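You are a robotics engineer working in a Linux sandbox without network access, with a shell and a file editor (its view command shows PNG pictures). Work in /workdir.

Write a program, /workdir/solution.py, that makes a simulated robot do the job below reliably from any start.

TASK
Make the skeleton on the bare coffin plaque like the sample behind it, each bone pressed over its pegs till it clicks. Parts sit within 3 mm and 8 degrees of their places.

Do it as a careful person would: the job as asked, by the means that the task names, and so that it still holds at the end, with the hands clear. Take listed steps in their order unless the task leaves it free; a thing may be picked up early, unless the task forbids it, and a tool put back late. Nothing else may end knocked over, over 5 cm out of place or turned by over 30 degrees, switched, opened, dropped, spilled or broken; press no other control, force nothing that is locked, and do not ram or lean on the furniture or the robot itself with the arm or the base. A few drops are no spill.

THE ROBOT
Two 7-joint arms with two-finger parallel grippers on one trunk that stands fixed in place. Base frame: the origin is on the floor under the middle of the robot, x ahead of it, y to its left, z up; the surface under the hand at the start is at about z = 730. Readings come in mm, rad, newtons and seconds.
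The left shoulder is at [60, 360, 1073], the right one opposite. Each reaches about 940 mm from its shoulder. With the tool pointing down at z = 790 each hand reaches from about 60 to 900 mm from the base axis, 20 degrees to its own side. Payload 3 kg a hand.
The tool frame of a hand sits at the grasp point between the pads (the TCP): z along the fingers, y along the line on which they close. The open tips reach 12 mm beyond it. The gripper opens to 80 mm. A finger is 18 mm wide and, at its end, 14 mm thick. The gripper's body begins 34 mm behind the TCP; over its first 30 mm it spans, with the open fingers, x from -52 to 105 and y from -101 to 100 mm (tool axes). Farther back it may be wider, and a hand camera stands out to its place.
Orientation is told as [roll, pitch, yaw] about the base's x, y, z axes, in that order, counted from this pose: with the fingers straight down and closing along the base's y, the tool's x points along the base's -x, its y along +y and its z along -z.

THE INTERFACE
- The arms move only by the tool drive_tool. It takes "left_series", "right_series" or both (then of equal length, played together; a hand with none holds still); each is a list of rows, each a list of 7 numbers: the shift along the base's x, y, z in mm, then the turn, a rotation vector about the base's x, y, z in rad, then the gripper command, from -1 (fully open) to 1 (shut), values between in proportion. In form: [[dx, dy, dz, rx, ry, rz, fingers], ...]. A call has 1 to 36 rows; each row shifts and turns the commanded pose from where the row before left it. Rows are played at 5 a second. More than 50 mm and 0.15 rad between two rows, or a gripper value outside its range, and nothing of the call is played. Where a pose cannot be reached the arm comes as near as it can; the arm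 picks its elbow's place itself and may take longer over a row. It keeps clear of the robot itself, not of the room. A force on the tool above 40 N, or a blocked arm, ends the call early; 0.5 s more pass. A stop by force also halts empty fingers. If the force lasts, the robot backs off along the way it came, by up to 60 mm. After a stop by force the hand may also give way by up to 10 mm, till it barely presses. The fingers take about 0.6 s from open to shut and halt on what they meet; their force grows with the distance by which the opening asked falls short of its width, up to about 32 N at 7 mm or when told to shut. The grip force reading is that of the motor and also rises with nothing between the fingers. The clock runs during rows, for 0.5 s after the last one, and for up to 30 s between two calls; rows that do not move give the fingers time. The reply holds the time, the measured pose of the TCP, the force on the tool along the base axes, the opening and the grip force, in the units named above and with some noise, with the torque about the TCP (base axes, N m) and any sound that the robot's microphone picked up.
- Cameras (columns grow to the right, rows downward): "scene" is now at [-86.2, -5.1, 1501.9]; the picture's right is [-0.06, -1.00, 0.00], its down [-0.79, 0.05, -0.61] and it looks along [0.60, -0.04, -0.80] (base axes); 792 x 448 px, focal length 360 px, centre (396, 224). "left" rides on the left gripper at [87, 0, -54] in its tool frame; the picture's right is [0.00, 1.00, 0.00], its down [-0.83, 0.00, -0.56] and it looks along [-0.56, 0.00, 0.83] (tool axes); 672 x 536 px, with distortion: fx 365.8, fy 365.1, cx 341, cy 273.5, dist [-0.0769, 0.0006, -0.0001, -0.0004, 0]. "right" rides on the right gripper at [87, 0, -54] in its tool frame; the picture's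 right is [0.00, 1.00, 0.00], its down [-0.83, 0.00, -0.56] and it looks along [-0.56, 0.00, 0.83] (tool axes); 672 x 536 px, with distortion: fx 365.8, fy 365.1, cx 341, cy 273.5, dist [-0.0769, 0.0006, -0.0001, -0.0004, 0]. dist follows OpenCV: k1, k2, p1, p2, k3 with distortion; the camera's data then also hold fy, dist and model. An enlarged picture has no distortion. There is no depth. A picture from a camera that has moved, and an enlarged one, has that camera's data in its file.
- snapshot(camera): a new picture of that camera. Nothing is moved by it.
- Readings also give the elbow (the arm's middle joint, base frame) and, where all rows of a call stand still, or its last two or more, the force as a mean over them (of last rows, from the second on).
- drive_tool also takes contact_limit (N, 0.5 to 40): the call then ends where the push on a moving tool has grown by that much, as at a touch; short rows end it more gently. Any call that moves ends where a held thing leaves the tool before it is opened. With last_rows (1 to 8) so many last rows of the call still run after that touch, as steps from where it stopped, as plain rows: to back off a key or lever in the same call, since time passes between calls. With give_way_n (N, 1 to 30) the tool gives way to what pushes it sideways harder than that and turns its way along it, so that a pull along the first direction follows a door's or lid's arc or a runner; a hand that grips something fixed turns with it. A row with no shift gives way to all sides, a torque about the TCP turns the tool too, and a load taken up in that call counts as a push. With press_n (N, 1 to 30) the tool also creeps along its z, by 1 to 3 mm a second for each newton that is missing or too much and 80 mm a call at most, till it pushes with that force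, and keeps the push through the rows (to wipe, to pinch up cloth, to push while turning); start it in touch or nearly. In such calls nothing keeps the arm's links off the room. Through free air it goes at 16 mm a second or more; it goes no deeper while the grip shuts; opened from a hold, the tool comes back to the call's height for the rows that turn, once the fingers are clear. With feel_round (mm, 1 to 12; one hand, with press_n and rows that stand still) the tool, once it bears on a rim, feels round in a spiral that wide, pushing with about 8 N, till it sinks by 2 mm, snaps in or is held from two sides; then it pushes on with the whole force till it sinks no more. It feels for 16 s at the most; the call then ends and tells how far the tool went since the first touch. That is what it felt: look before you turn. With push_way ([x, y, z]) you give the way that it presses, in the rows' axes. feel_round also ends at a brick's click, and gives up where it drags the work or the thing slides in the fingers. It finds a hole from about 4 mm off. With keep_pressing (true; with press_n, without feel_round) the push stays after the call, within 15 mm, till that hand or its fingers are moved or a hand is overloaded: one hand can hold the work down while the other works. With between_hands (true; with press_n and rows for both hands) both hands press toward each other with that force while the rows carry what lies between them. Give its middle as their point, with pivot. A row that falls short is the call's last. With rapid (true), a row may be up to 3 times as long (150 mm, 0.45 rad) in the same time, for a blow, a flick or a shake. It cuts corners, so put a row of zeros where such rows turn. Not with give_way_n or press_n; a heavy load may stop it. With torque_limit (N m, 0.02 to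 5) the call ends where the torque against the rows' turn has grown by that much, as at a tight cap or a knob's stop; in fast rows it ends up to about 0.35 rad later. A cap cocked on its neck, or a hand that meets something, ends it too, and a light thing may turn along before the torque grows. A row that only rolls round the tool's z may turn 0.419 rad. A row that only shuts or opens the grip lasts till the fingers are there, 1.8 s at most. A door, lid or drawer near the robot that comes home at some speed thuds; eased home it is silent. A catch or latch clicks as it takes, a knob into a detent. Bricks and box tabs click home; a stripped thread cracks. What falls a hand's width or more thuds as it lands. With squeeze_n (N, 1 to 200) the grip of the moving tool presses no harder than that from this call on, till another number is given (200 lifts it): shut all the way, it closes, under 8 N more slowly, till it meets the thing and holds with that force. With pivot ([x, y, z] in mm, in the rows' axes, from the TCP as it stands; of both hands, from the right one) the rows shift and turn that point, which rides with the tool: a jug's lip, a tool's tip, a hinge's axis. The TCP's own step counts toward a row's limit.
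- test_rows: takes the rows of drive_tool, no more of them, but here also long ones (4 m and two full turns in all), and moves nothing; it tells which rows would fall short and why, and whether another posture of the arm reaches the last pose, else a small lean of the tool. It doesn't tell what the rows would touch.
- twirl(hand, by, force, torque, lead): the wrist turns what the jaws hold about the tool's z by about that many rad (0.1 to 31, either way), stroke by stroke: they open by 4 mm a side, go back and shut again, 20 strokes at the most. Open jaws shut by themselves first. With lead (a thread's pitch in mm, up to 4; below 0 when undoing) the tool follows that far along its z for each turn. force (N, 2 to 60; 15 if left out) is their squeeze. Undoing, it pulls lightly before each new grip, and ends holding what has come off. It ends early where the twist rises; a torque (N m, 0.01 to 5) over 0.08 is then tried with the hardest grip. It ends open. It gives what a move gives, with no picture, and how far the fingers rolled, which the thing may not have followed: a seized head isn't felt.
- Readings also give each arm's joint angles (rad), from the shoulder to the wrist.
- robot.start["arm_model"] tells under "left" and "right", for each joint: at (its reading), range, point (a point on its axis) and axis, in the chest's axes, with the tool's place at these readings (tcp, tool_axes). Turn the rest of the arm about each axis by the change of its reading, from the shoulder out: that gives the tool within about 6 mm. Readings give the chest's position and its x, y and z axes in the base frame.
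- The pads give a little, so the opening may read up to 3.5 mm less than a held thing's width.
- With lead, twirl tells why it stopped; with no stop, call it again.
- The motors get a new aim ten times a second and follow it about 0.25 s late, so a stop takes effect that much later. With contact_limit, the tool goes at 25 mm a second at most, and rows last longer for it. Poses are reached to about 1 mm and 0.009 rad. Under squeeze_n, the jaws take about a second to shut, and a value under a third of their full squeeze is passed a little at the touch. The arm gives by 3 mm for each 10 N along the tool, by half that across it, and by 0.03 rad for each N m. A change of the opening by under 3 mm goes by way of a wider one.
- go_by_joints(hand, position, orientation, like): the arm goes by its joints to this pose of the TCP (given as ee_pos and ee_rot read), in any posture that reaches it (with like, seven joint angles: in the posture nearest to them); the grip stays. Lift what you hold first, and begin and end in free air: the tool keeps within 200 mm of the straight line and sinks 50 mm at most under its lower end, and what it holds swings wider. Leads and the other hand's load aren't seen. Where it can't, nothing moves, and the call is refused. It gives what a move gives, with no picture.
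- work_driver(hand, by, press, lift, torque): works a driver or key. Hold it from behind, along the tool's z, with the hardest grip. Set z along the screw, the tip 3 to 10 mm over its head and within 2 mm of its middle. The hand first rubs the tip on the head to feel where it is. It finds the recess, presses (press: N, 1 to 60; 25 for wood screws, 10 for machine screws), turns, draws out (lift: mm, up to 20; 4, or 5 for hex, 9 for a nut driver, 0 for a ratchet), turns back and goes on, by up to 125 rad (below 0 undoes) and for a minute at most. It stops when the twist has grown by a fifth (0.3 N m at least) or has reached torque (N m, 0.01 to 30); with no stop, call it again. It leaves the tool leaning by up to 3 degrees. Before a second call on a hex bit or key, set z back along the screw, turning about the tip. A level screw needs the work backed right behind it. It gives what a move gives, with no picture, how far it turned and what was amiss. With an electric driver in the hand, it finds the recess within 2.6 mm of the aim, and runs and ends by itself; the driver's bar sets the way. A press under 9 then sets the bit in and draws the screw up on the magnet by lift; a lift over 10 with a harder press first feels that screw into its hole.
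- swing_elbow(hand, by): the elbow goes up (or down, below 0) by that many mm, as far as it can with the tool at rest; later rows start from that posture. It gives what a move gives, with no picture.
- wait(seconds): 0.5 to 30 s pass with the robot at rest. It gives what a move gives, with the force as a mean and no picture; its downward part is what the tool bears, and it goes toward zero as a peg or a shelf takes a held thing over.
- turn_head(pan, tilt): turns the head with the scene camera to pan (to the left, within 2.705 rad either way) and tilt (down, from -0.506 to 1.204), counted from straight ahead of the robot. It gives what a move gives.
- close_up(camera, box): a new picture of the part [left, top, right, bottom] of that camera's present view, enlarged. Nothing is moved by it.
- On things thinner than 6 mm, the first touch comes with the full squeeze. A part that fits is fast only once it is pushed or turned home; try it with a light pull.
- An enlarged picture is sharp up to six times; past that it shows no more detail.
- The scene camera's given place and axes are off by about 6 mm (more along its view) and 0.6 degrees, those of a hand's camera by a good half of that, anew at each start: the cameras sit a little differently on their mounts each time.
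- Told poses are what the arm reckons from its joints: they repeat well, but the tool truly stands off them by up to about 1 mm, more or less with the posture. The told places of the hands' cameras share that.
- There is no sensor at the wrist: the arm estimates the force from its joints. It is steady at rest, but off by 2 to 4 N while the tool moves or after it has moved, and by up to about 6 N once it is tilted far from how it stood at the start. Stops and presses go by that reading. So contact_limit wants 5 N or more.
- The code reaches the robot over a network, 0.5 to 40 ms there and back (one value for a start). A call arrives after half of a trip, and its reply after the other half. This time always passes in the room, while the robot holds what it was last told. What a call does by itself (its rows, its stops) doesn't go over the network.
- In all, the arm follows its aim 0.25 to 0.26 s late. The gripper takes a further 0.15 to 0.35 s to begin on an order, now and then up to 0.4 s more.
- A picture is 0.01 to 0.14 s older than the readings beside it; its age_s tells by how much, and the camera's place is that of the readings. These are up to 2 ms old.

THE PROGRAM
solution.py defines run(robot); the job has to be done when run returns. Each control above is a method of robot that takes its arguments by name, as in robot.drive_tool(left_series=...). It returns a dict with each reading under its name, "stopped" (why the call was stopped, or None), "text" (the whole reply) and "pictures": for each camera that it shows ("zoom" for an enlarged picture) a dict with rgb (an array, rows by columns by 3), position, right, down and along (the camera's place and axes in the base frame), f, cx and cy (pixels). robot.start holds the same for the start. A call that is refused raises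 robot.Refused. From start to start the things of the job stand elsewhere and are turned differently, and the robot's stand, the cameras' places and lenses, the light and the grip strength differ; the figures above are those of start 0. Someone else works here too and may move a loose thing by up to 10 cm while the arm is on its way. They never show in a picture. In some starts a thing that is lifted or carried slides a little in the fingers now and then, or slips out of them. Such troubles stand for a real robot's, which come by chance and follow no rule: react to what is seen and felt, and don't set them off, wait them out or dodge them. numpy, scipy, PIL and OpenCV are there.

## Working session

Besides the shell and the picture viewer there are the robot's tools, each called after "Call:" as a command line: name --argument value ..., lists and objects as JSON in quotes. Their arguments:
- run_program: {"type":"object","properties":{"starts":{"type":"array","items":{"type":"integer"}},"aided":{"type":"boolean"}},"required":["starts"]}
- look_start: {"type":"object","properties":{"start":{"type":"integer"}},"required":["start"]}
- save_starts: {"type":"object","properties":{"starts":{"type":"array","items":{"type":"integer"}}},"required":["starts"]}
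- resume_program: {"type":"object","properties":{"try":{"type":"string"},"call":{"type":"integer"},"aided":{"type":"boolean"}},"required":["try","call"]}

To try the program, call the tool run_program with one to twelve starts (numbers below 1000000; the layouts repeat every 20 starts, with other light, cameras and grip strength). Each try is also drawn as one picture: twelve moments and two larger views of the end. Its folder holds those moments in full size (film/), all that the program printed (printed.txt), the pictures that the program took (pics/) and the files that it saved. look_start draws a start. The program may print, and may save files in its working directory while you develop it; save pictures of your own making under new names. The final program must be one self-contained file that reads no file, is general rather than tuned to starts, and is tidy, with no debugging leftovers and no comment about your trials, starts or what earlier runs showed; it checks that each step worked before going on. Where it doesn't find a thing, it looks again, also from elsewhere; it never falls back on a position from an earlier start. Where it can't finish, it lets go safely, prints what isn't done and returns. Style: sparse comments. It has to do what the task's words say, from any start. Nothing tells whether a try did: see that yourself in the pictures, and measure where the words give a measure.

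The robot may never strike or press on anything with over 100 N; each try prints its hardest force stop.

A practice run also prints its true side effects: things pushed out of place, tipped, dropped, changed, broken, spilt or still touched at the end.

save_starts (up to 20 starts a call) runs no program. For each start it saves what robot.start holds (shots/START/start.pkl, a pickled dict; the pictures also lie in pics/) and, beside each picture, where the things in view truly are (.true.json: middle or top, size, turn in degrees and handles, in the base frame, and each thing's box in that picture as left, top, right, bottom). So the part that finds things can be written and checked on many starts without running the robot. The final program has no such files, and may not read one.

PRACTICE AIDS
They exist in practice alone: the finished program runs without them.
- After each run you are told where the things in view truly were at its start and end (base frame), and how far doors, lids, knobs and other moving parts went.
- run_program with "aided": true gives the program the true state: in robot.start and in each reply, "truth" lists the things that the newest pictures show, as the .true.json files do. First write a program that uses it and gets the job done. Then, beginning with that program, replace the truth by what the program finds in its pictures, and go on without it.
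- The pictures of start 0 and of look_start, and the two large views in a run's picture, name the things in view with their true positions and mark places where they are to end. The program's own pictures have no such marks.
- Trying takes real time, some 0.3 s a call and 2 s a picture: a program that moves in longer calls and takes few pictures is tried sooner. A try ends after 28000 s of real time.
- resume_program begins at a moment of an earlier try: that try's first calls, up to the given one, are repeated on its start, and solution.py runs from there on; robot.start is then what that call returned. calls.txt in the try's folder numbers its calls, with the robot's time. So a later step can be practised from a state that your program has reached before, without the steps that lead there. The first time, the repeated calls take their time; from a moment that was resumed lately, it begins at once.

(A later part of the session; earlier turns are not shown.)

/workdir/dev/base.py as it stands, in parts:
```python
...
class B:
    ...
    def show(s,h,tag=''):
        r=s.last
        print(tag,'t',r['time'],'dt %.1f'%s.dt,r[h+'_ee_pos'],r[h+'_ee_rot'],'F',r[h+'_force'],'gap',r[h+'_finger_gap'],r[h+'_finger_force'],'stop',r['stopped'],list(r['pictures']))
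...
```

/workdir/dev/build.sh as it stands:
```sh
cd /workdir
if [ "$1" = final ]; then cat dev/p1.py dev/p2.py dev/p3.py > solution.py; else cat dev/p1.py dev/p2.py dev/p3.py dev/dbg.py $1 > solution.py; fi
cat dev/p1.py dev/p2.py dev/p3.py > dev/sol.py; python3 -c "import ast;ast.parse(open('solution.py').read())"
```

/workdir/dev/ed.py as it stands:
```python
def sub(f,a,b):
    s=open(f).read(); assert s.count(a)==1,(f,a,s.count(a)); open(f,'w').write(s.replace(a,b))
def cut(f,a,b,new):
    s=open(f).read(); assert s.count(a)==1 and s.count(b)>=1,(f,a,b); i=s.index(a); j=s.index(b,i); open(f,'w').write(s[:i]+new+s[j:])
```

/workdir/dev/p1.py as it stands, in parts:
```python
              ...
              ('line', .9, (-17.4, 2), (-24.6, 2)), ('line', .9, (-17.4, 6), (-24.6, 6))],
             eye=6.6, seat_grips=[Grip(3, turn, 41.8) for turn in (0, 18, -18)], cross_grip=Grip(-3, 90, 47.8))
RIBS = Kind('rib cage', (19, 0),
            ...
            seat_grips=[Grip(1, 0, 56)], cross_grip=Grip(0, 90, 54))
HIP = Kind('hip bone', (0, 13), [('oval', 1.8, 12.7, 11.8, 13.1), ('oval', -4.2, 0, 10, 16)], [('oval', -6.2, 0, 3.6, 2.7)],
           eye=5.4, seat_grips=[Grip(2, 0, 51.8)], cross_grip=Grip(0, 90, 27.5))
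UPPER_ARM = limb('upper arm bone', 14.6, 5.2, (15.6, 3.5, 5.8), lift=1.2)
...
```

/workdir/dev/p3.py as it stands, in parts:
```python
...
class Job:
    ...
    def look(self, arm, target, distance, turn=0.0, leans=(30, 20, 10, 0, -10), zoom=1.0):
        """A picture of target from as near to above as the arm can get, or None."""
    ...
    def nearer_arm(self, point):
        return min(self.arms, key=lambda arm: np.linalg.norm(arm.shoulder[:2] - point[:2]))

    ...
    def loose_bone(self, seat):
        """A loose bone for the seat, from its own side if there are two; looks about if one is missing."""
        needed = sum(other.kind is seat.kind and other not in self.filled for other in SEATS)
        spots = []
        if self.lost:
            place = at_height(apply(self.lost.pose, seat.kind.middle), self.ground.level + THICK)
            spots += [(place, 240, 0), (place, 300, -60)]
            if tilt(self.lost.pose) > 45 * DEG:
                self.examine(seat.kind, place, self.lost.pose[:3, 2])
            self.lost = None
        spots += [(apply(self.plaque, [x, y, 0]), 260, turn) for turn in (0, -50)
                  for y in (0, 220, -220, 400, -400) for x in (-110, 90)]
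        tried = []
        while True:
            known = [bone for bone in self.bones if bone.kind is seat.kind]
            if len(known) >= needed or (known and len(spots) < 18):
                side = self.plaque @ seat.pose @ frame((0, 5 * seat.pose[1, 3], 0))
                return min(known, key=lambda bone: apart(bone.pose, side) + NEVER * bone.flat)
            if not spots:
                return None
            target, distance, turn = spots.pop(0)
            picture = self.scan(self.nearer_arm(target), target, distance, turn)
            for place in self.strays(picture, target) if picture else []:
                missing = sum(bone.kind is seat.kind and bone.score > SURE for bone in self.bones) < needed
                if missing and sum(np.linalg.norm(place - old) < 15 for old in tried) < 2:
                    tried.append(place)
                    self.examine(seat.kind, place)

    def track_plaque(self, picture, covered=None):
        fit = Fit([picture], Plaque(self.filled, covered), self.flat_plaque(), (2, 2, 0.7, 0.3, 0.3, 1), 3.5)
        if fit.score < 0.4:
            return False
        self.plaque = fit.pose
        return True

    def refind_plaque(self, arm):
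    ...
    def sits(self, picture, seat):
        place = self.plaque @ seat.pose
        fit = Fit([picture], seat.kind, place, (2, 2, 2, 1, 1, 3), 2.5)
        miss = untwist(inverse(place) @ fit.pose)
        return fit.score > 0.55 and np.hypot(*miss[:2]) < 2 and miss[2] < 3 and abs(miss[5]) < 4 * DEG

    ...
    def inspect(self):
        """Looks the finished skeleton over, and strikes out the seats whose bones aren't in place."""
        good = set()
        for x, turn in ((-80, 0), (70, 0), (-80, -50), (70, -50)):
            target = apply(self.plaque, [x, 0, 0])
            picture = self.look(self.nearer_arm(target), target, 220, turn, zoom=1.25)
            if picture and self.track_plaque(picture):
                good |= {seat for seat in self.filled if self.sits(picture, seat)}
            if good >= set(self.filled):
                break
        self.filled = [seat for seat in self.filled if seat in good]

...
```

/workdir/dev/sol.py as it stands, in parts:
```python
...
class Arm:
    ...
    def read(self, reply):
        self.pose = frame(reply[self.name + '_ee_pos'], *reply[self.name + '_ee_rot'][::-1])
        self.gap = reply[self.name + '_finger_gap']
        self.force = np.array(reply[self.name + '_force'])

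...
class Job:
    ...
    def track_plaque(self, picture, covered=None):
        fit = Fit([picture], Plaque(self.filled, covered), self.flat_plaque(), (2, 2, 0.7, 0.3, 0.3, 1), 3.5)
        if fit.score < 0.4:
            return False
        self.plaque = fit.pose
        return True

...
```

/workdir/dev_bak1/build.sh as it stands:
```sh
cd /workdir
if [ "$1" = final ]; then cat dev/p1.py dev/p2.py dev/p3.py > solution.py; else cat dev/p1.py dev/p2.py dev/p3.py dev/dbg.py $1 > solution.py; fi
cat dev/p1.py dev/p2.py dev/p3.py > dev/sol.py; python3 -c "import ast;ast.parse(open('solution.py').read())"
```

View /tmp/show.png

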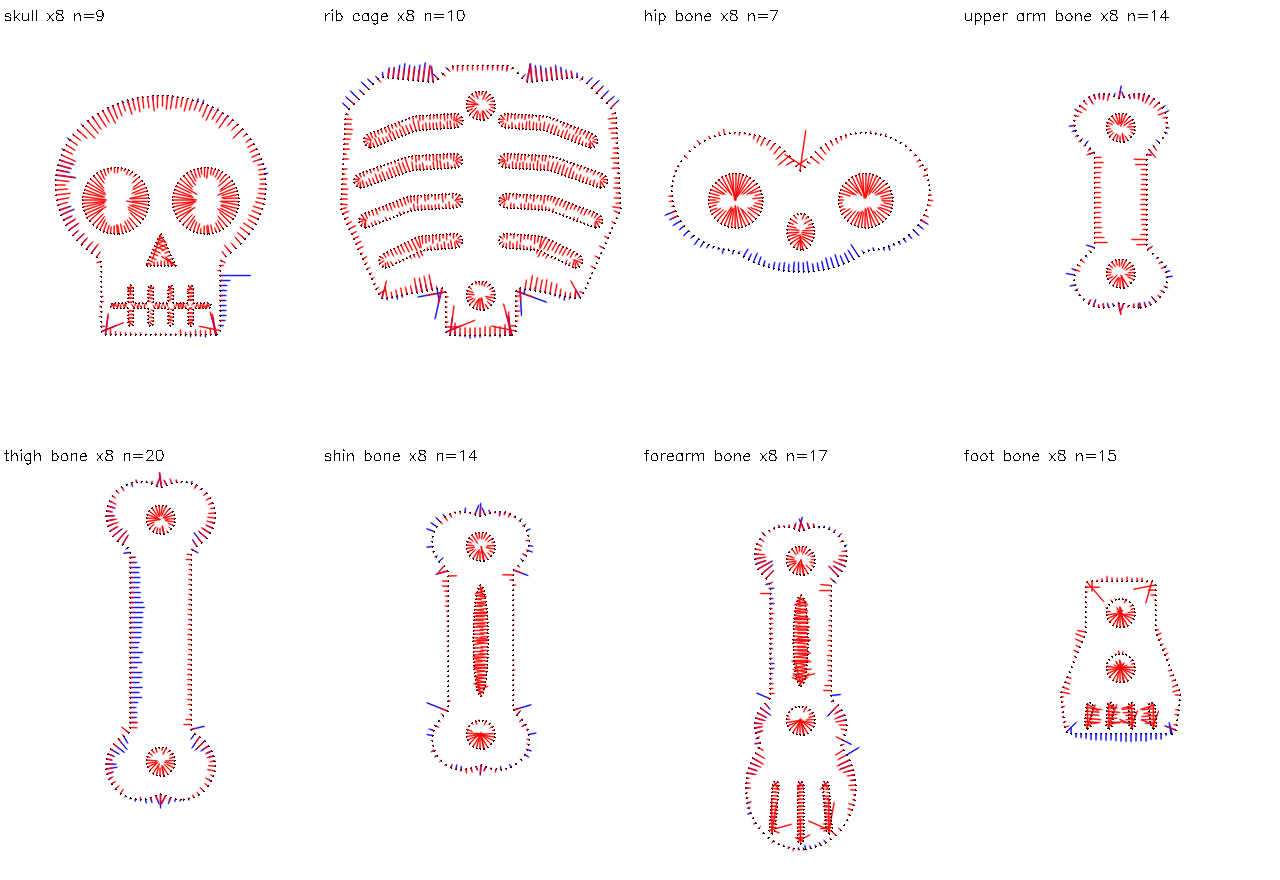

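```bash
cd /workdir/dev; python3 - <<'EOF'
from ed import *
sub('p1.py',"eye=6.6,","eye=6.3,")
sub('p1.py',"eye=5.4,","eye=5.0,")
sub('p1.py',"[('oval', -6.2, 0, 3.6, 2.7)]","[('oval', -6.2, 0, 3.3, 2.45)]")
sub('p3.py',"(2, 2, 0.7, 0.3, 0.3, 1), 3.5)","(2, 2, 0.6, 0.2, 0.2, 1), 3.5)")
EOF
cd ..; sh dev/build.sh; cd dev; python3 bias.py 017 | cut -c1-150 | head -6; python3 -m pyflakes sol.py 2>&1 | head; awk 'length>130' sol.py | wc -l
```

```text
rib cage               eye x-1 n=2 [-0.17  0.01  0.01] [0.11 0.01 0.08] free [-0.36  0.02  0.83  0.16  0.99 -0.01] plq [ 0.26 -0.1  -0.02]
rib cage               eye x+1 n=5 [-0.06  0.03 -0.19] [0.04 0.03 0.23] free [ 0.01  0.03  0.04 -0.1  -0.58 -0.14] plq [-0.19 -0.07  0.02]
skull                  eye x-1 n=2 [-0.04  0.05  0.24] [0.   0.02 0.15] free [ 0.04  0.01 -0.61 -0.23  0.74  0.24] plq [-0.67 -0.19 -0.1 ]
skull                  eye x+1 n=5 [-0.04  0.01  0.24] [0.25 0.07 0.38] free [-0.16  0.01  0.04 -0.14 -0.02  0.32] plq [ 0.04  0.03 -0.06]
hip bone               eye x-1 n=6 [0.03 0.02 0.02] [0.09 0.02 0.19] free [-0.32  0.04  0.73  0.07  0.48  0.01] plq [-0.43 -0.05 -0.06]
hip bone               eye x+1 n=1 [-0.03  0.19  0.74] [0. 0. 0.] free [ 0.44  0.15  0.61 -0.2  -2.79  0.39] plq [-0.03  0.17  0.04]
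python3.13: No module named pyflakes
0
```

```bash
cd /workdir; sed -n 1,48p runs/017_start16/log.txt | grep -v "scan\|fit search" | cut -c1-160 | sed 's/  */ /g'; python3 - <<'EOF'
import ast,re
src=open('/workdir/dev/sol.py').read(); t=ast.parse(src)
defs=[n.name for n in ast.walk(t) if isinstance(n,(ast.FunctionDef,ast.ClassDef))]
defs+=[x.id for n in t.body if isinstance(n,ast.Assign) for tt in n.targets for x in ast.walk(tt) if isinstance(x,ast.Name)]
defs+=[(a.asname or a.name) for n in t.body if isinstance(n,(ast.Import,ast.ImportFrom)) for a in n.names]
print([d for d in set(defs) if len(re.findall(r'\b'+d+r'\b',src))<2])
EOF
```

```text
 9.5 sample [305. -2.78]
 38.8 touch left [602.37 34.68 743.18] 746.4811959725656
 38.8 calib left [ 2.54 3.24 -7.65 -0.41 -0.23 -0.08] [625.05 34.68 746.48 0. 0. 0.21]
 84.0 touch right [578.54 82.37 745.93] 747.5128957653
 84.0 calib right [ 4.89 0.7 6.83 -0.27 0.04 -0.23] [601.02 82.8 747.51 0. 0. 1.04]
 97.1 bones [('rib ', [762.0, 345.0, 738.0]), ('fore', [670.0, 200.0, 738.0]), ('thig', [625.0, 364.0, 738.0]), ('uppe', [567.0, 178.0, 738.0]), ('shin', [626.
 97.1 -- call 66
 97.1 PLAN rib cage [762. 345. 738. 148.] 4.5 ('left', (1, 0, 56, 0), 1, 15) seat
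 109.2 fit sight rib cage #18 0.92 714 [ 0.45 0.01 -0.01 0. -0. -0.02]
 115.3 fit view_held rib cage #19 0.94 668 [ 0.22 -1.06 -0.38 0.11 -0.66 0.02]
 116.9 pick True gap 54.4 of 56.0
 121.9 fit view_held rib cage #20 0.97 667 [ 0.1 1.05 -0.34 -0.05 -0.15 0.22]
 121.9 fit track_plaque plaque #20 0.66 374 [ 1.12 -0.64 -0.21 0.04 -0.43 -0.05]
 123.3 fit view_held rib cage #21 0.96 668 [-0.22 0.19 -0.15 0.01 0.02 0.08]
 123.3 fit track_plaque plaque #21 0.78 312 [-0.11 0.1 -0.24 0.06 -0.49 -0.07]
 124.6 at [-0.12 -0.31 9.84] [-0.09 0.08 -0.15] F [-0.9 0.9 -0.8]
 126.7 at [-0.22 -0.01 2.94] [-0.09 0.08 -0.15] F [-0.4 1.1 0.6]
 126.7 !! drive_tool ['heard: snap'] call 86
 128.4 at [ 0.08 0.09 -0.46] [ 0.17 0.19 -0.04] F [-1.4 0.5 2.8]
 132.0 fit track_plaque plaque #22 0.69 352 [ 0.05 -0.27 -0.04 -0.04 -0.43 0.05]
 132.0 PRESSED rib cage True 1 1
 132.0 -- call 89
 132.0 PLAN skull [ 758. -274. 740. 114.] 0.0 ('right', (3, 0, 42, 0), 1, 30) seat
 141.7 fit sight skull #23 0.78 408 [ 0.16 0.02 -0. -0. 0. -0.13]
 147.4 fit view_held skull #24 0.84 381 [ 0.09 0.68 -0.15 -0.16 -0.34 0.51]
 149.0 pick True gap 40.5 of 41.8
 158.7 fit view_held skull #25 0.76 382 [-1.31 -0.88 -0.18 0.26 -0.5 -1.07]
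 158.7 fit track_plaque plaque #25 0.75 260 [ 0.05 0.67 0.94 -0. -0.41 -0.2 ]
 159.9 fit view_held skull #26 0.78 382 [-0.4 -0. -0.14 0.29 0.05 -0.16]
 159.9 fit track_plaque plaque #26 0.83 195 [-0.24 -0.49 0.59 -0.02 -0.38 0.14]
 161.1 at [-0.16 0.36 9.69] [ 0.11 -0.11 0.06] F [-0.2 -0.1 0.9]
['run']
```

```bash
cd /workdir/dev; python3 - <<'EOF'
from ed import *
sub('p3.py',"""        spots = []
        if self.lost:
""","""        if sum(bone.kind is seat.kind for bone in self.bones) < needed:
            self.refind_plaque(self.nearer_arm(self.plaque[:3, 3]))
        spots = []
        if self.lost:
""")
sub('p3.py',"""            picture = self.look(self.nearer_arm(target), target, 220, turn, zoom=1.25)
            if picture and self.track_plaque(picture):
                good |= {seat for seat in self.filled if self.sits(picture, seat)}
""","""            arm = self.nearer_arm(target)
            picture = self.look(arm, target, 220, turn, zoom=1.25)
            if picture and self.track_plaque(picture):
                good |= {seat for seat in self.filled if self.sits(picture, seat)}
            else:
                self.refind_plaque(arm)
""")
EOF
cd ..; sh dev/build.sh final; tail -12 solution.py; cp -r dev dev_bak2
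```

```text
        elif not missing:
            print('All bones clicked home and were seen in place.')


def run(robot):
    job = Job(robot)
    try:
        job.prepare()
        job.assemble()
    except (GiveUp, robot.Refused) as reason:
        print('Stopped:', reason)
    job.finish()
```

Call:
run_program --starts '[100,101,102,103,104,105,106,107,108,109]'

```text
start 100: the program ran to its end; ended at 651 s after 496 calls; force stops 0; side effects: none; picture: runs/018_start100/film.png
truly, at the start (base frame, mm): coffin plaque middle [525.0, -65.0, 747.0], turned -90.0 degrees; skull middle [347.0, -212.0, 744.0], turned -159.0 degrees; rib cage middle [625.0, 246.0, 744.0], turned -131.0 degrees; hip bone middle [555.0, -400.0, 744.0], turned -80.0 degrees; upper arm bone middle [466.0, 83.0, 744.0], turned 122.0 degrees; upper arm bone middle [635.0, -230.0, 744.0], turned -120.0 degrees; forearm bone middle [561.0, 102.0, 744.0], turned -100.0 degrees; forearm bone middle [512.0, -324.0, 744.0], turned 170.0 degrees; thigh bone middle [525.0, 265.0, 744.0], turned -82.0 degrees; thigh bone middle [450.0, -225.0, 744.0], turned -102.0 degrees; shin bone middle [533.0, 163.0, 744.0], turned 0.0 degrees; shin bone middle [531.0, -214.0, 744.0], turned 11.0 degrees; foot bone middle [437.0, 178.0, 744.0], turned -60.0 degrees; foot bone middle [432.0, -314.0, 744.0], turned -105.0 degrees; skeleton sample middle [815.0, -65.0, 884.0], turned -90.0 degrees; skeleton kit board middle [620.0, -65.0, 734.0], turned -90.0 degrees
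truly, at the end (base frame, mm): coffin plaque middle [527.0, -65.0, 747.0], turned -90.0 degrees; skull middle [655.0, -65.0, 753.0], turned -90.0 degrees; rib cage middle [600.0, -65.0, 753.0], turned -90.0 degrees; hip bone middle [555.0, -65.0, 753.0], turned -90.0 degrees; upper arm bone middle [601.0, -9.0, 753.0], turned 89.0 degrees; upper arm bone middle [600.0, -121.0, 753.0], turned 89.0 degrees; forearm bone middle [543.0, -9.0, 753.0], turned -90.0 degrees; forearm bone middle [543.0, -121.0, 753.0], turned -91.0 degrees; thigh bone middle [505.0, -46.0, 753.0], turned -90.0 degrees; thigh bone middle [505.0, -84.0, 753.0], turned -90.0 degrees; shin bone middle [445.0, -46.0, 753.0], turned 90.0 degrees; shin bone middle [444.0, -84.0, 753.0], turned -90.0 degrees; foot bone middle [400.0, -46.0, 753.0], turned -90.0 degrees; foot bone middle [400.0, -84.0, 753.0], turned -91.0 degrees; ball of twine middle [452.0, 385.0, 766.0], turned -103.0 degrees; winding peg middle [615.0, 472.0, 761.0], turned -90.0 degrees
All bones clicked home and were seen in place.

start 101: the program ran to its end; ended at 525 s after 415 calls; force stops 0; side effects: none; picture: runs/018_start101/film.png
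truly, at the start (base frame, mm): coffin plaque middle [575.0, -15.0, 747.0], turned -90.0 degrees; skull middle [717.0, -280.0, 744.0], turned -20.0 degrees; rib cage middle [678.0, 345.0, 744.0], turned -116.0 degrees; hip bone middle [625.0, -343.0, 744.0], turned 40.0 degrees; upper arm bone middle [500.0, 145.0, 744.0], turned -75.0 degrees; upper arm bone middle [703.0, -183.0, 744.0], turned -96.0 degrees; forearm bone middle [611.0, 152.0, 744.0], turned -100.0 degrees; forearm bone middle [566.0, -268.0, 744.0], turned -70.0 degrees; thigh bone middle [575.0, 315.0, 744.0], turned -82.0 degrees; thigh bone middle [502.0, -194.0, 744.0], turned -102.0 degrees; shin bone middle [575.0, 230.0, 744.0], turned -115.0 degrees; shin bone middle [605.0, -172.0, 744.0], turned 131.0 degrees; foot bone middle [487.0, 229.0, 744.0], turned -60.0 degrees; foot bone middle [461.0, -257.0, 744.0], turned 165.0 degrees; skeleton sample middle [865.0, -15.0, 884.0], turned -90.0 degrees; ball of twine middle [533.0, 446.0, 766.0], turned -107.0 degrees
truly, at the end (base frame, mm): coffin plaque middle [577.0, -15.0, 747.0], turned -90.0 degrees; skull middle [704.0, -15.0, 753.0], turned -90.0 degrees; rib cage middle [649.0, -15.0, 753.0], turned -90.0 degrees; hip bone middle [605.0, -15.0, 753.0], turned -90.0 degrees; upper arm bone middle [650.0, 41.0, 753.0], turned -90.0 degrees; upper arm bone middle [650.0, -71.0, 753.0], turned -89.0 degrees; forearm bone middle [593.0, 41.0, 753.0], turned -90.0 degrees; forearm bone middle [593.0, -71.0, 753.0], turned -91.0 degrees; thigh bone middle [555.0, 4.0, 753.0], turned -90.0 degrees; thigh bone middle [555.0, -34.0, 753.0], turned -90.0 degrees; shin bone middle [494.0, 4.0, 753.0], turned -90.0 degrees; shin bone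 middle [494.0, -34.0, 753.0], turned 90.0 degrees; foot bone middle [450.0, 4.0, 753.0], turned -90.0 degrees; foot bone middle [450.0, -34.0, 753.0], turned -89.0 degrees; ball of twine middle [533.0, 446.0, 766.0], turned -107.0 degrees; winding peg middle [665.0, 478.0, 761.0], turned -90.0 degrees
All bones clicked home and were seen in place.

start 102: the program ran to its end; ended at 491 s after 390 calls; force stops 0; side effects: none; picture: runs/018_start102/film.png
truly, at the start (base frame, mm): coffin plaque middle [625.0, -65.0, 747.0], turned -90.0 degrees; skull middle [483.0, -376.0, 744.0], turned -152.0 degrees; rib cage middle [510.0, 252.0, 744.0], turned 97.0 degrees; hip bone middle [655.0, -400.0, 744.0], turned -80.0 degrees; upper arm bone middle [531.0, 90.0, 744.0], turned 122.0 degrees; upper arm bone middle [735.0, -230.0, 744.0], turned -120.0 degrees; forearm bone middle [661.0, 102.0, 744.0], turned -100.0 degrees; forearm bone middle [616.0, -318.0, 744.0], turned -70.0 degrees; thigh bone middle [625.0, 265.0, 744.0], turned -82.0 degrees; thigh bone middle [550.0, -225.0, 744.0], turned -102.0 degrees; shin bone middle [625.0, 180.0, 744.0], turned -115.0 degrees; shin bone middle [641.0, -250.0, 744.0], turned -13.0 degrees; foot bone middle [537.0, 178.0, 744.0], turned -60.0 degrees; foot bone middle [532.0, -314.0, 744.0], turned -105.0 degrees; ball of twine middle [584.0, 393.0, 766.0], turned -77.0 degrees; winding peg middle [715.0, 428.0, 761.0], turned -90.0 degrees
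truly, at the end (base frame, mm): coffin plaque middle [627.0, -65.0, 747.0], turned -90.0 degrees; skull middle [754.0, -65.0, 753.0], turned -90.0 degrees; rib cage middle [699.0, -65.0, 753.0], turned -90.0 degrees; hip bone middle [655.0, -65.0, 753.0], turned -90.0 degrees; upper arm bone middle [700.0, -9.0, 753.0], turned -89.0 degrees; upper arm bone middle [700.0, -121.0, 753.0], turned -91.0 degrees; forearm bone middle [642.0, -9.0, 753.0], turned -90.0 degrees; forearm bone middle [643.0, -121.0, 753.0], turned -90.0 degrees; thigh bone middle [605.0, -46.0, 753.0], turned -90.0 degrees; thigh bone middle [605.0, -84.0, 753.0], turned -90.0 degrees; shin bone middle [544.0, -46.0, 753.0], turned -91.0 degrees; shin bone middle [544.0, -84.0, 753.0], turned -90.0 degrees; foot bone middle [499.0, -46.0, 753.0], turned -90.0 degrees; foot bone middle [499.0, -84.0, 753.0], turned -90.0 degrees; ball of twine middle [584.0, 393.0, 766.0], turned -77.0 degrees; winding peg middle [715.0, 472.0, 761.0], turned -90.0 degrees
All bones clicked home and were seen in place.

start 103: the program ran to its end; ended at 501 s after 383 calls; force stops 0; side effects: none; picture: runs/018_start103/film.png
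truly, at the start (base frame, mm): coffin plaque middle [625.0, -15.0, 747.0], turned -90.0 degrees; skull middle [822.0, -285.0, 744.0], turned -106.0 degrees; rib cage middle [741.0, 262.0, 744.0], turned -159.0 degrees; hip bone middle [655.0, -350.0, 744.0], turned -80.0 degrees; upper arm bone middle [550.0, 145.0, 744.0], turned -75.0 degrees; upper arm bone middle [735.0, -180.0, 744.0], turned -120.0 degrees; forearm bone middle [661.0, 152.0, 744.0], turned -100.0 degrees; forearm bone middle [616.0, -268.0, 744.0], turned -70.0 degrees; thigh bone middle [605.0, 307.0, 744.0], turned 25.0 degrees; thigh bone middle [535.0, -157.0, 744.0], turned 135.0 degrees; shin bone middle [621.0, 220.0, 744.0], turned 68.0 degrees; shin bone middle [645.0, -180.0, 744.0], turned -84.0 degrees; foot bone middle [537.0, 228.0, 744.0], turned -60.0 degrees; foot bone middle [532.0, -264.0, 744.0], turned -105.0 degrees; skeleton kit board middle [720.0, -15.0, 734.0], turned -90.0 degrees; ball of twine middle [623.0, 448.0, 766.0], turned -64.0 degrees
truly, at the end (base frame, mm): coffin plaque middle [627.0, -15.0, 747.0], turned -90.0 degrees; skull middle [754.0, -15.0, 753.0], turned -90.0 degrees; rib cage middle [699.0, -15.0, 753.0], turned -90.0 degrees; hip bone middle [655.0, -15.0, 753.0], turned -90.0 degrees; upper arm bone middle [700.0, 41.0, 753.0], turned 90.0 degrees; upper arm bone middle [700.0, -71.0, 753.0], turned 90.0 degrees; forearm bone middle [642.0, 41.0, 753.0], turned -90.0 degrees; forearm bone middle [643.0, -71.0, 753.0], turned -90.0 degrees; thigh bone middle [605.0, 3.0, 753.0], turned 90.0 degrees; thigh bone middle [605.0, -35.0, 753.0], turned 90.0 degrees; shin bone middle [544.0, 3.0, 753.0], turned 90.0 degrees; shin bone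 middle [544.0, -35.0, 753.0], turned -90.0 degrees; foot bone middle [499.0, 3.0, 753.0], turned -89.0 degrees; foot bone middle [499.0, -35.0, 753.0], turned -89.0 degrees; ball of twine middle [623.0, 448.0, 766.0], turned -64.0 degrees; winding peg middle [715.0, 478.0, 761.0], turned -90.0 degrees
All bones clicked home and were seen in place.

start 104: the program ran to its end; ended at 456 s after 377 calls; force stops 0; side effects: none; picture: runs/018_start104/film.png
truly, at the start (base frame, mm): coffin plaque middle [525.0, 35.0, 747.0], turned -90.0 degrees; skull middle [372.0, -293.0, 744.0], turned -99.0 degrees; rib cage middle [421.0, 352.0, 744.0], turned 29.0 degrees; hip bone middle [556.0, -286.0, 744.0], turned -120.0 degrees; upper arm bone middle [450.0, 195.0, 744.0], turned -75.0 degrees; upper arm bone middle [635.0, -130.0, 744.0], turned -120.0 degrees; forearm bone middle [561.0, 202.0, 744.0], turned -100.0 degrees; forearm bone middle [516.0, -218.0, 744.0], turned -70.0 degrees; thigh bone middle [525.0, 365.0, 744.0], turned -82.0 degrees; thigh bone middle [450.0, -125.0, 744.0], turned -102.0 degrees; shin bone middle [528.0, 294.0, 744.0], turned 113.0 degrees; shin bone middle [545.0, -130.0, 744.0], turned -84.0 degrees; foot bone middle [437.0, 278.0, 744.0], turned -60.0 degrees; foot bone middle [432.0, -214.0, 744.0], turned -105.0 degrees; skeleton kit board middle [620.0, 35.0, 734.0], turned -90.0 degrees; skeleton sample middle [815.0, 35.0, 884.0], turned -90.0 degrees
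truly, at the end (base frame, mm): coffin plaque middle [523.0, 34.0, 747.0], turned -90.0 degrees; skull middle [650.0, 33.0, 753.0], turned -91.0 degrees; rib cage middle [595.0, 33.0, 753.0], turned -91.0 degrees; hip bone middle [551.0, 34.0, 753.0], turned -90.0 degrees; upper arm bone middle [597.0, 89.0, 753.0], turned -91.0 degrees; upper arm bone middle [596.0, -23.0, 753.0], turned -91.0 degrees; forearm bone middle [539.0, 90.0, 753.0], turned -91.0 degrees; forearm bone middle [538.0, -22.0, 753.0], turned -91.0 degrees; thigh bone middle [501.0, 53.0, 753.0], turned -90.0 degrees; thigh bone middle [501.0, 15.0, 753.0], turned -90.0 degrees; shin bone middle [440.0, 53.0, 753.0], turned 89.0 degrees; shin bone middle [440.0, 15.0, 753.0], turned -91.0 degrees; foot bone middle [396.0, 54.0, 753.0], turned -91.0 degrees; ball of twine middle [509.0, 494.0, 766.0], turned -68.0 degrees; winding peg middle [615.0, 528.0, 761.0], turned -90.0 degrees; winding peg middle [615.0, 572.0, 761.0], turned -90.0 degrees
All bones clicked home and were seen in place.

start 105: the program ran to its end; ended at 479 s after 373 calls; force stops 0; side effects: none; picture: runs/018_start105/film.png
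truly, at the start (base frame, mm): coffin plaque middle [625.0, -65.0, 747.0], turned -90.0 degrees; skull middle [567.0, -426.0, 744.0], turned 31.0 degrees; rib cage middle [753.0, 291.0, 744.0], turned -165.0 degrees; hip bone middle [655.0, -400.0, 744.0], turned -80.0 degrees; upper arm bone middle [561.0, 104.0, 744.0], turned 23.0 degrees; upper arm bone middle [750.0, -240.0, 744.0], turned -176.0 degrees; forearm bone middle [661.0, 102.0, 744.0], turned -100.0 degrees; forearm bone middle [616.0, -318.0, 744.0], turned -70.0 degrees; thigh bone middle [631.0, 235.0, 744.0], turned -46.0 degrees; thigh bone middle [550.0, -225.0, 744.0], turned -102.0 degrees; shin bone middle [644.0, 160.0, 744.0], turned -143.0 degrees; shin bone middle [645.0, -230.0, 744.0], turned -84.0 degrees; foot bone middle [537.0, 179.0, 744.0], turned -60.0 degrees; foot bone middle [532.0, -314.0, 744.0], turned -105.0 degrees; skeleton kit board middle [720.0, -65.0, 734.0], turned -90.0 degrees; ball of twine middle [563.0, 412.0, 766.0], turned -100.0 degrees
truly, at the end (base frame, mm): coffin plaque middle [627.0, -65.0, 747.0], turned -90.0 degrees; skull middle [754.0, -65.0, 753.0], turned -90.0 degrees; rib cage middle [699.0, -65.0, 753.0], turned -90.0 degrees; hip bone middle [655.0, -65.0, 753.0], turned -90.0 degrees; upper arm bone middle [699.0, -9.0, 753.0], turned -90.0 degrees; upper arm bone middle [700.0, -121.0, 753.0], turned -90.0 degrees; forearm bone middle [642.0, -9.0, 753.0], turned -90.0 degrees; forearm bone middle [642.0, -121.0, 753.0], turned -90.0 degrees; thigh bone middle [605.0, -46.0, 753.0], turned -90.0 degrees; thigh bone middle [605.0, -84.0, 753.0], turned -90.0 degrees; shin bone middle [544.0, -46.0, 753.0], turned -90.0 degrees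; shin bone middle [544.0, -84.0, 753.0], turned -91.0 degrees; foot bone middle [499.0, -46.0, 753.0], turned -89.0 degrees; foot bone middle [499.0, -84.0, 753.0], turned -89.0 degrees; ball of twine middle [563.0, 412.0, 766.0], turned -100.0 degrees; winding peg middle [715.0, 472.0, 761.0], turned -90.0 degrees
All bones clicked home and were seen in place.

start 106: the program ran to its end; ended at 457 s after 373 calls; force stops 0; side effects: none; picture: runs/018_start106/film.png
truly, at the start (base frame, mm): coffin plaque middle [525.0, -15.0, 747.0], turned -90.0 degrees; skull middle [644.0, -342.0, 744.0], turned -44.0 degrees; rib cage middle [358.0, 285.0, 744.0], turned 87.0 degrees; hip bone middle [555.0, -350.0, 744.0], turned -80.0 degrees; upper arm bone middle [450.0, 145.0, 744.0], turned -75.0 degrees; upper arm bone middle [614.0, -175.0, 744.0], turned 117.0 degrees; forearm bone middle [561.0, 152.0, 744.0], turned -100.0 degrees; forearm bone middle [495.0, -255.0, 744.0], turned 142.0 degrees; thigh bone middle [509.0, 308.0, 744.0], turned -137.0 degrees; thigh bone middle [450.0, -175.0, 744.0], turned -102.0 degrees; shin bone middle [525.0, 230.0, 744.0], turned -115.0 degrees; shin bone middle [545.0, -180.0, 744.0], turned -84.0 degrees; foot bone middle [437.0, 228.0, 744.0], turned -60.0 degrees; foot bone middle [429.0, -249.0, 744.0], turned -171.0 degrees; ball of twine middle [490.0, 458.0, 766.0], turned -93.0 degrees; skeleton kit board middle [620.0, -15.0, 734.0], turned -90.0 degrees
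truly, at the end (base frame, mm): coffin plaque middle [526.0, -15.0, 747.0], turned -90.0 degrees; skull middle [653.0, -16.0, 753.0], turned -90.0 degrees; rib cage middle [598.0, -16.0, 753.0], turned -90.0 degrees; hip bone middle [554.0, -15.0, 753.0], turned -90.0 degrees; upper arm bone middle [599.0, 40.0, 753.0], turned -91.0 degrees; upper arm bone middle [599.0, -72.0, 753.0], turned 90.0 degrees; forearm bone middle [542.0, 41.0, 753.0], turned -90.0 degrees; forearm bone middle [541.0, -71.0, 753.0], turned -90.0 degrees; thigh bone middle [504.0, 4.0, 753.0], turned -90.0 degrees; thigh bone middle [504.0, -34.0, 753.0], turned -90.0 degrees; shin bone middle [443.0, 4.0, 753.0], turned -90.0 degrees; shin bone middle [443.0, -34.0, 753.0], turned -90.0 degrees; foot bone middle [398.0, 4.0, 753.0], turned -90.0 degrees; foot bone middle [398.0, -34.0, 753.0], turned -90.0 degrees; ball of twine middle [490.0, 458.0, 766.0], turned -93.0 degrees; winding peg middle [615.0, 478.0, 761.0], turned -90.0 degrees
All bones clicked home and were seen in place.

start 107: the program ran to its end; ended at 599 s after 444 calls; force stops 0; side effects: none; picture: runs/018_start107/film.png
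truly, at the start (base frame, mm): coffin plaque middle [725.0, 135.0, 747.0], turned -90.0 degrees; skull middle [904.0, -153.0, 744.0], turned 143.0 degrees; rib cage middle [813.0, 423.0, 744.0], turned 28.0 degrees; hip bone middle [755.0, -200.0, 744.0], turned -80.0 degrees; upper arm bone middle [650.0, 295.0, 744.0], turned -75.0 degrees; upper arm bone middle [811.0, -43.0, 744.0], turned 81.0 degrees; forearm bone middle [761.0, 302.0, 744.0], turned -100.0 degrees; forearm bone middle [715.0, -118.0, 744.0], turned -11.0 degrees; thigh bone middle [725.0, 465.0, 744.0], turned -82.0 degrees; thigh bone middle [650.0, -25.0, 744.0], turned -102.0 degrees; shin bone middle [725.0, 380.0, 744.0], turned -115.0 degrees; shin bone middle [745.0, -30.0, 744.0], turned -84.0 degrees; foot bone middle [637.0, 378.0, 744.0], turned -60.0 degrees; foot bone middle [632.0, -114.0, 744.0], turned -105.0 degrees; skeleton kit board middle [820.0, 135.0, 734.0], turned -90.0 degrees; ball of twine middle [683.0, 601.0, 766.0], turned -89.0 degrees
truly, at the end (base frame, mm): coffin plaque middle [725.0, 136.0, 747.0], turned -90.0 degrees; skull middle [852.0, 137.0, 753.0], turned -90.0 degrees; rib cage middle [797.0, 136.0, 753.0], turned -90.0 degrees; hip bone middle [753.0, 136.0, 753.0], turned -90.0 degrees; upper arm bone middle [798.0, 192.0, 753.0], turned 90.0 degrees; upper arm bone middle [798.0, 80.0, 753.0], turned 90.0 degrees; forearm bone middle [740.0, 192.0, 753.0], turned -89.0 degrees; forearm bone middle [741.0, 80.0, 753.0], turned -90.0 degrees; thigh bone middle [703.0, 155.0, 753.0], turned -90.0 degrees; thigh bone middle [703.0, 117.0, 753.0], turned 90.0 degrees; shin bone middle [642.0, 155.0, 753.0], turned -90.0 degrees; shin bone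 middle [642.0, 117.0, 753.0], turned 90.0 degrees; foot bone middle [597.0, 154.0, 753.0], turned -89.0 degrees; foot bone middle [597.0, 117.0, 753.0], turned -90.0 degrees; ball of twine middle [683.0, 601.0, 766.0], turned -89.0 degrees
All bones clicked home and were seen in place.

start 108: the program ran to its end; ended at 488 s after 380 calls; force stops 0; side effects: none; picture: runs/018_start108/film.png
truly, at the start (base frame, mm): coffin plaque middle [625.0, 85.0, 747.0], turned -90.0 degrees; skull middle [561.0, -264.0, 744.0], turned -155.0 degrees; rib cage middle [754.0, 357.0, 744.0], turned 36.0 degrees; hip bone middle [655.0, -250.0, 744.0], turned -80.0 degrees; upper arm bone middle [550.0, 245.0, 744.0], turned -75.0 degrees; upper arm bone middle [735.0, -80.0, 744.0], turned -120.0 degrees; forearm bone middle [661.0, 252.0, 744.0], turned -100.0 degrees; forearm bone middle [610.0, -173.0, 744.0], turned 3.0 degrees; thigh bone middle [632.0, 400.0, 744.0], turned 127.0 degrees; thigh bone middle [550.0, -75.0, 744.0], turned -102.0 degrees; shin bone middle [625.0, 330.0, 744.0], turned -115.0 degrees; shin bone middle [633.0, -98.0, 744.0], turned -58.0 degrees; foot bone middle [516.0, 318.0, 744.0], turned 23.0 degrees; foot bone middle [532.0, -164.0, 744.0], turned -105.0 degrees; ball of twine middle [604.0, 537.0, 766.0], turned -74.0 degrees; winding peg middle [715.0, 578.0, 761.0], turned -90.0 degrees
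truly, at the end (base frame, mm): coffin plaque middle [626.0, 85.0, 747.0], turned -90.0 degrees; skull middle [753.0, 85.0, 753.0], turned -90.0 degrees; rib cage middle [698.0, 85.0, 753.0], turned -90.0 degrees; hip bone middle [654.0, 85.0, 753.0], turned -90.0 degrees; upper arm bone middle [699.0, 141.0, 753.0], turned -91.0 degrees; upper arm bone middle [698.0, 29.0, 753.0], turned -91.0 degrees; forearm bone middle [641.0, 141.0, 753.0], turned -90.0 degrees; forearm bone middle [641.0, 29.0, 753.0], turned -90.0 degrees; thigh bone middle [604.0, 104.0, 753.0], turned 90.0 degrees; thigh bone middle [603.0, 66.0, 753.0], turned -90.0 degrees; shin bone middle [543.0, 104.0, 753.0], turned -90.0 degrees; shin bone middle [543.0, 66.0, 753.0], turned 90.0 degrees; foot bone middle [498.0, 104.0, 753.0], turned -89.0 degrees; foot bone middle [498.0, 66.0, 753.0], turned -88.0 degrees; ball of twine middle [604.0, 537.0, 766.0], turned -74.0 degrees; winding peg middle [715.0, 578.0, 761.0], turned -90.0 degrees
All bones clicked home and were seen in place.

start 109: the program ran to its end; ended at 596 s after 440 calls; force stops 0; side effects: none; picture: runs/018_start109/film.png
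truly, at the start (base frame, mm): coffin plaque middle [675.0, 85.0, 747.0], turned -90.0 degrees; skull middle [741.0, -147.0, 744.0], turned 91.0 degrees; rib cage middle [882.0, 312.0, 744.0], turned 29.0 degrees; hip bone middle [705.0, -250.0, 744.0], turned -80.0 degrees; upper arm bone middle [600.0, 245.0, 744.0], turned -75.0 degrees; upper arm bone middle [767.0, -68.0, 744.0], turned -155.0 degrees; forearm bone middle [711.0, 252.0, 744.0], turned -100.0 degrees; forearm bone middle [666.0, -168.0, 744.0], turned -70.0 degrees; thigh bone middle [694.0, 401.0, 744.0], turned 89.0 degrees; thigh bone middle [600.0, -75.0, 744.0], turned -102.0 degrees; shin bone middle [675.0, 330.0, 744.0], turned -115.0 degrees; shin bone middle [685.0, -69.0, 744.0], turned -43.0 degrees; foot bone middle [565.0, 323.0, 744.0], turned 32.0 degrees; foot bone middle [582.0, -164.0, 744.0], turned -105.0 degrees; ball of twine middle [666.0, 520.0, 766.0], turned -90.0 degrees; skeleton kit board middle [770.0, 85.0, 734.0], turned -90.0 degrees
truly, at the end (base frame, mm): coffin plaque middle [674.0, 85.0, 747.0], turned -90.0 degrees; skull middle [801.0, 85.0, 753.0], turned -90.0 degrees; rib cage middle [904.0, 287.0, 744.0], turned 8.0 degrees; hip bone middle [702.0, 85.0, 753.0], turned -90.0 degrees; upper arm bone middle [747.0, 141.0, 753.0], turned 91.0 degrees; upper arm bone middle [747.0, 29.0, 753.0], turned -89.0 degrees; forearm bone middle [690.0, 141.0, 753.0], turned -90.0 degrees; forearm bone middle [690.0, 29.0, 753.0], turned -90.0 degrees; thigh bone middle [652.0, 104.0, 753.0], turned 90.0 degrees; thigh bone middle [652.0, 66.0, 753.0], turned 90.0 degrees; shin bone middle [591.0, 104.0, 753.0], turned -90.0 degrees; shin bone middle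 [591.0, 66.0, 753.0], turned 90.0 degrees; foot bone middle [547.0, 104.0, 753.0], turned -89.0 degrees; foot bone middle [547.0, 66.0, 753.0], turned -90.0 degrees; ball of twine middle [666.0, 520.0, 766.0], turned -90.0 degrees; winding peg middle [765.0, 578.0, 761.0], turned -90.0 degrees
Not done, missing from the plaque: rib cage
```

View /workdir/runs/018_start109/film.png

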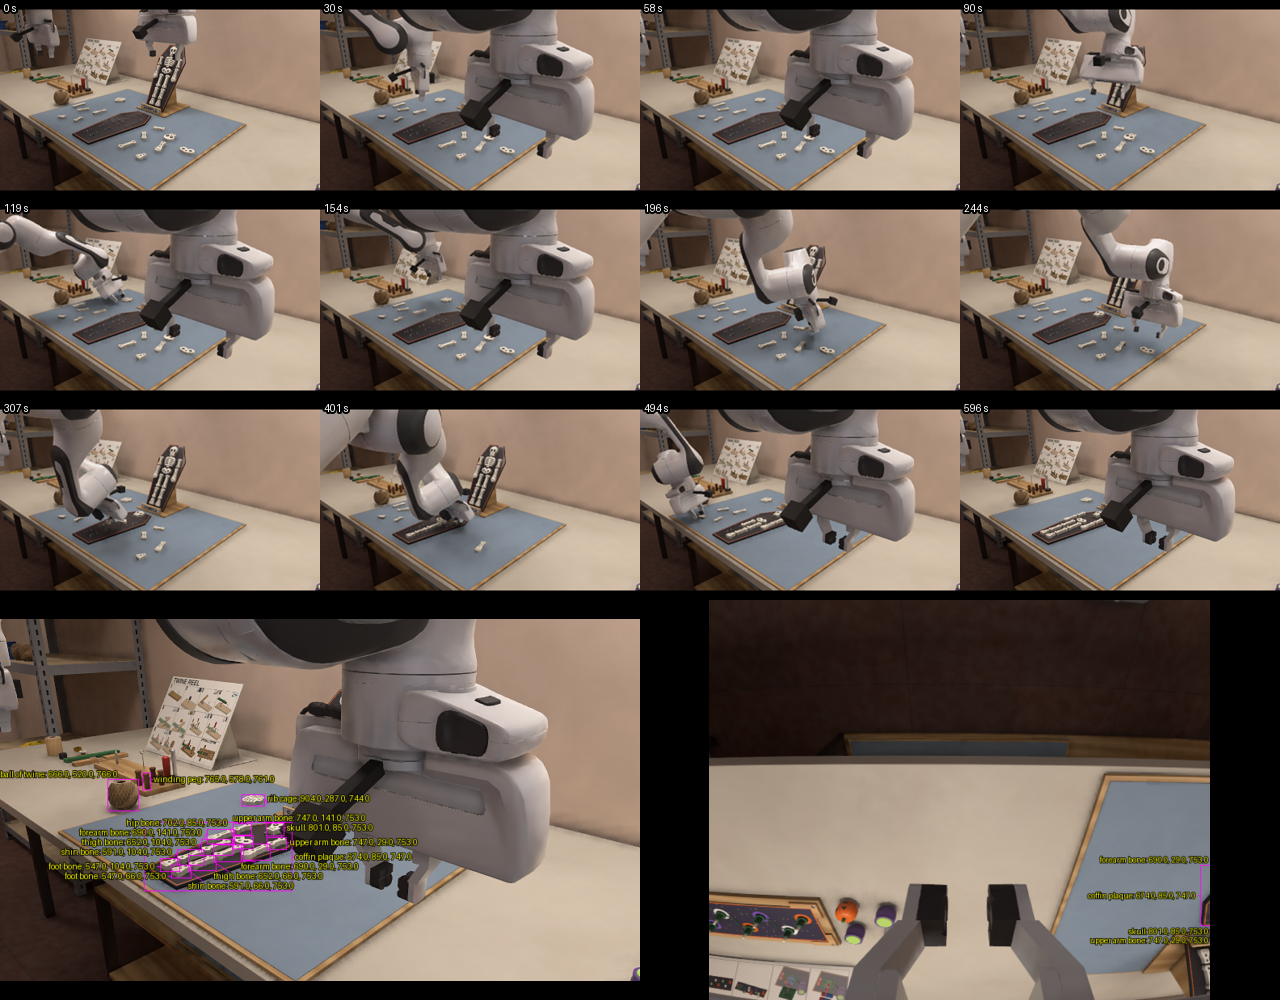

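```bash
cd /workdir; ls runs/018_start104/film; ls runs/018_start104/pics | tail -4; sed -n 60,110p runs/018_start109/calls.txt | cut -c1-150
```

```text
00_0s.png
01_30s.png
02_54s.png
03_76s.png
04_102s.png
05_128s.png
06_162s.png
07_205s.png
08_255s.png
09_299s.png
10_377s.png
11_456s.png
413_zoom.json
413_zoom.png
416_zoom.json
416_zoom.png
60 90.1 s close_up
61 92.2 s test_rows
62 93.7 s drive_tool
63 93.7 s close_up
64 95.9 s test_rows
65 97.9 s drive_tool
66 98.0 s close_up
67 102.9 s test_rows
68 105.4 s drive_tool
69 105.5 s test_rows
70 111.4 s drive_tool
71 111.4 s close_up
72 111.8 s test_rows
73 113.1 s drive_tool
74 114.8 s drive_tool
75 116.1 s drive_tool
76 117.2 s drive_tool
77 119.1 s drive_tool
78 120.6 s drive_tool
79 120.6 s close_up
80 121.6 s test_rows
81 129.3 s drive_tool
82 134.6 s drive_tool
83 134.6 s close_up
84 134.9 s test_rows
85 136.1 s drive_tool
86 137.8 s drive_tool
87 139.1 s drive_tool
88 140.6 s drive_tool
89 140.6 s close_up
90 142.9 s drive_tool
91 144.8 s drive_tool
92 146.5 s drive_tool
93 146.6 s test_rows
94 151.5 s drive_tool
95 151.5 s close_up
96 151.7 s test_rows
97 153.8 s drive_tool
98 153.8 s close_up
99 156.3 s test_rows
100 157.6 s drive_tool
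101 157.6 s close_up
102 157.7 s test_rows
103 160.0 s drive_tool
104 160.0 s close_up
105 160.2 s test_rows
106 164.1 s drive_tool
107 164.1 s close_up
108 164.2 s test_rows
109 169.7 s drive_tool
110 169.7 s close_up
```

```bash
cd /workdir; cp solution.py dev/final_018.py; sh dev/build.sh; python3 - <<'EOF'
import cv2,glob,numpy as np
def pics(r): return sorted(glob.glob('/workdir/runs/%s/pics/*_zoom.png'%r),key=lambda f:int(f.split('/')[-1].split('_')[0]))
a=pics('018_start109'); b=pics('018_start104')
fs=a[18:25]+b[-2:]; print([f.split('/')[-1] for f in fs])
ims=[cv2.resize(cv2.imread(f),(448,357)) for f in fs]
cv2.imwrite('/tmp/show.png',np.vstack([np.hstack(ims[i:i+3]) for i in (0,3,6)]))
EOF
```

```text
['087_zoom.png', '096_zoom.png', '101_zoom.png', '108_zoom.png', '115_zoom.png', '119_zoom.png', '122_zoom.png', '413_zoom.png', '416_zoom.png']
```

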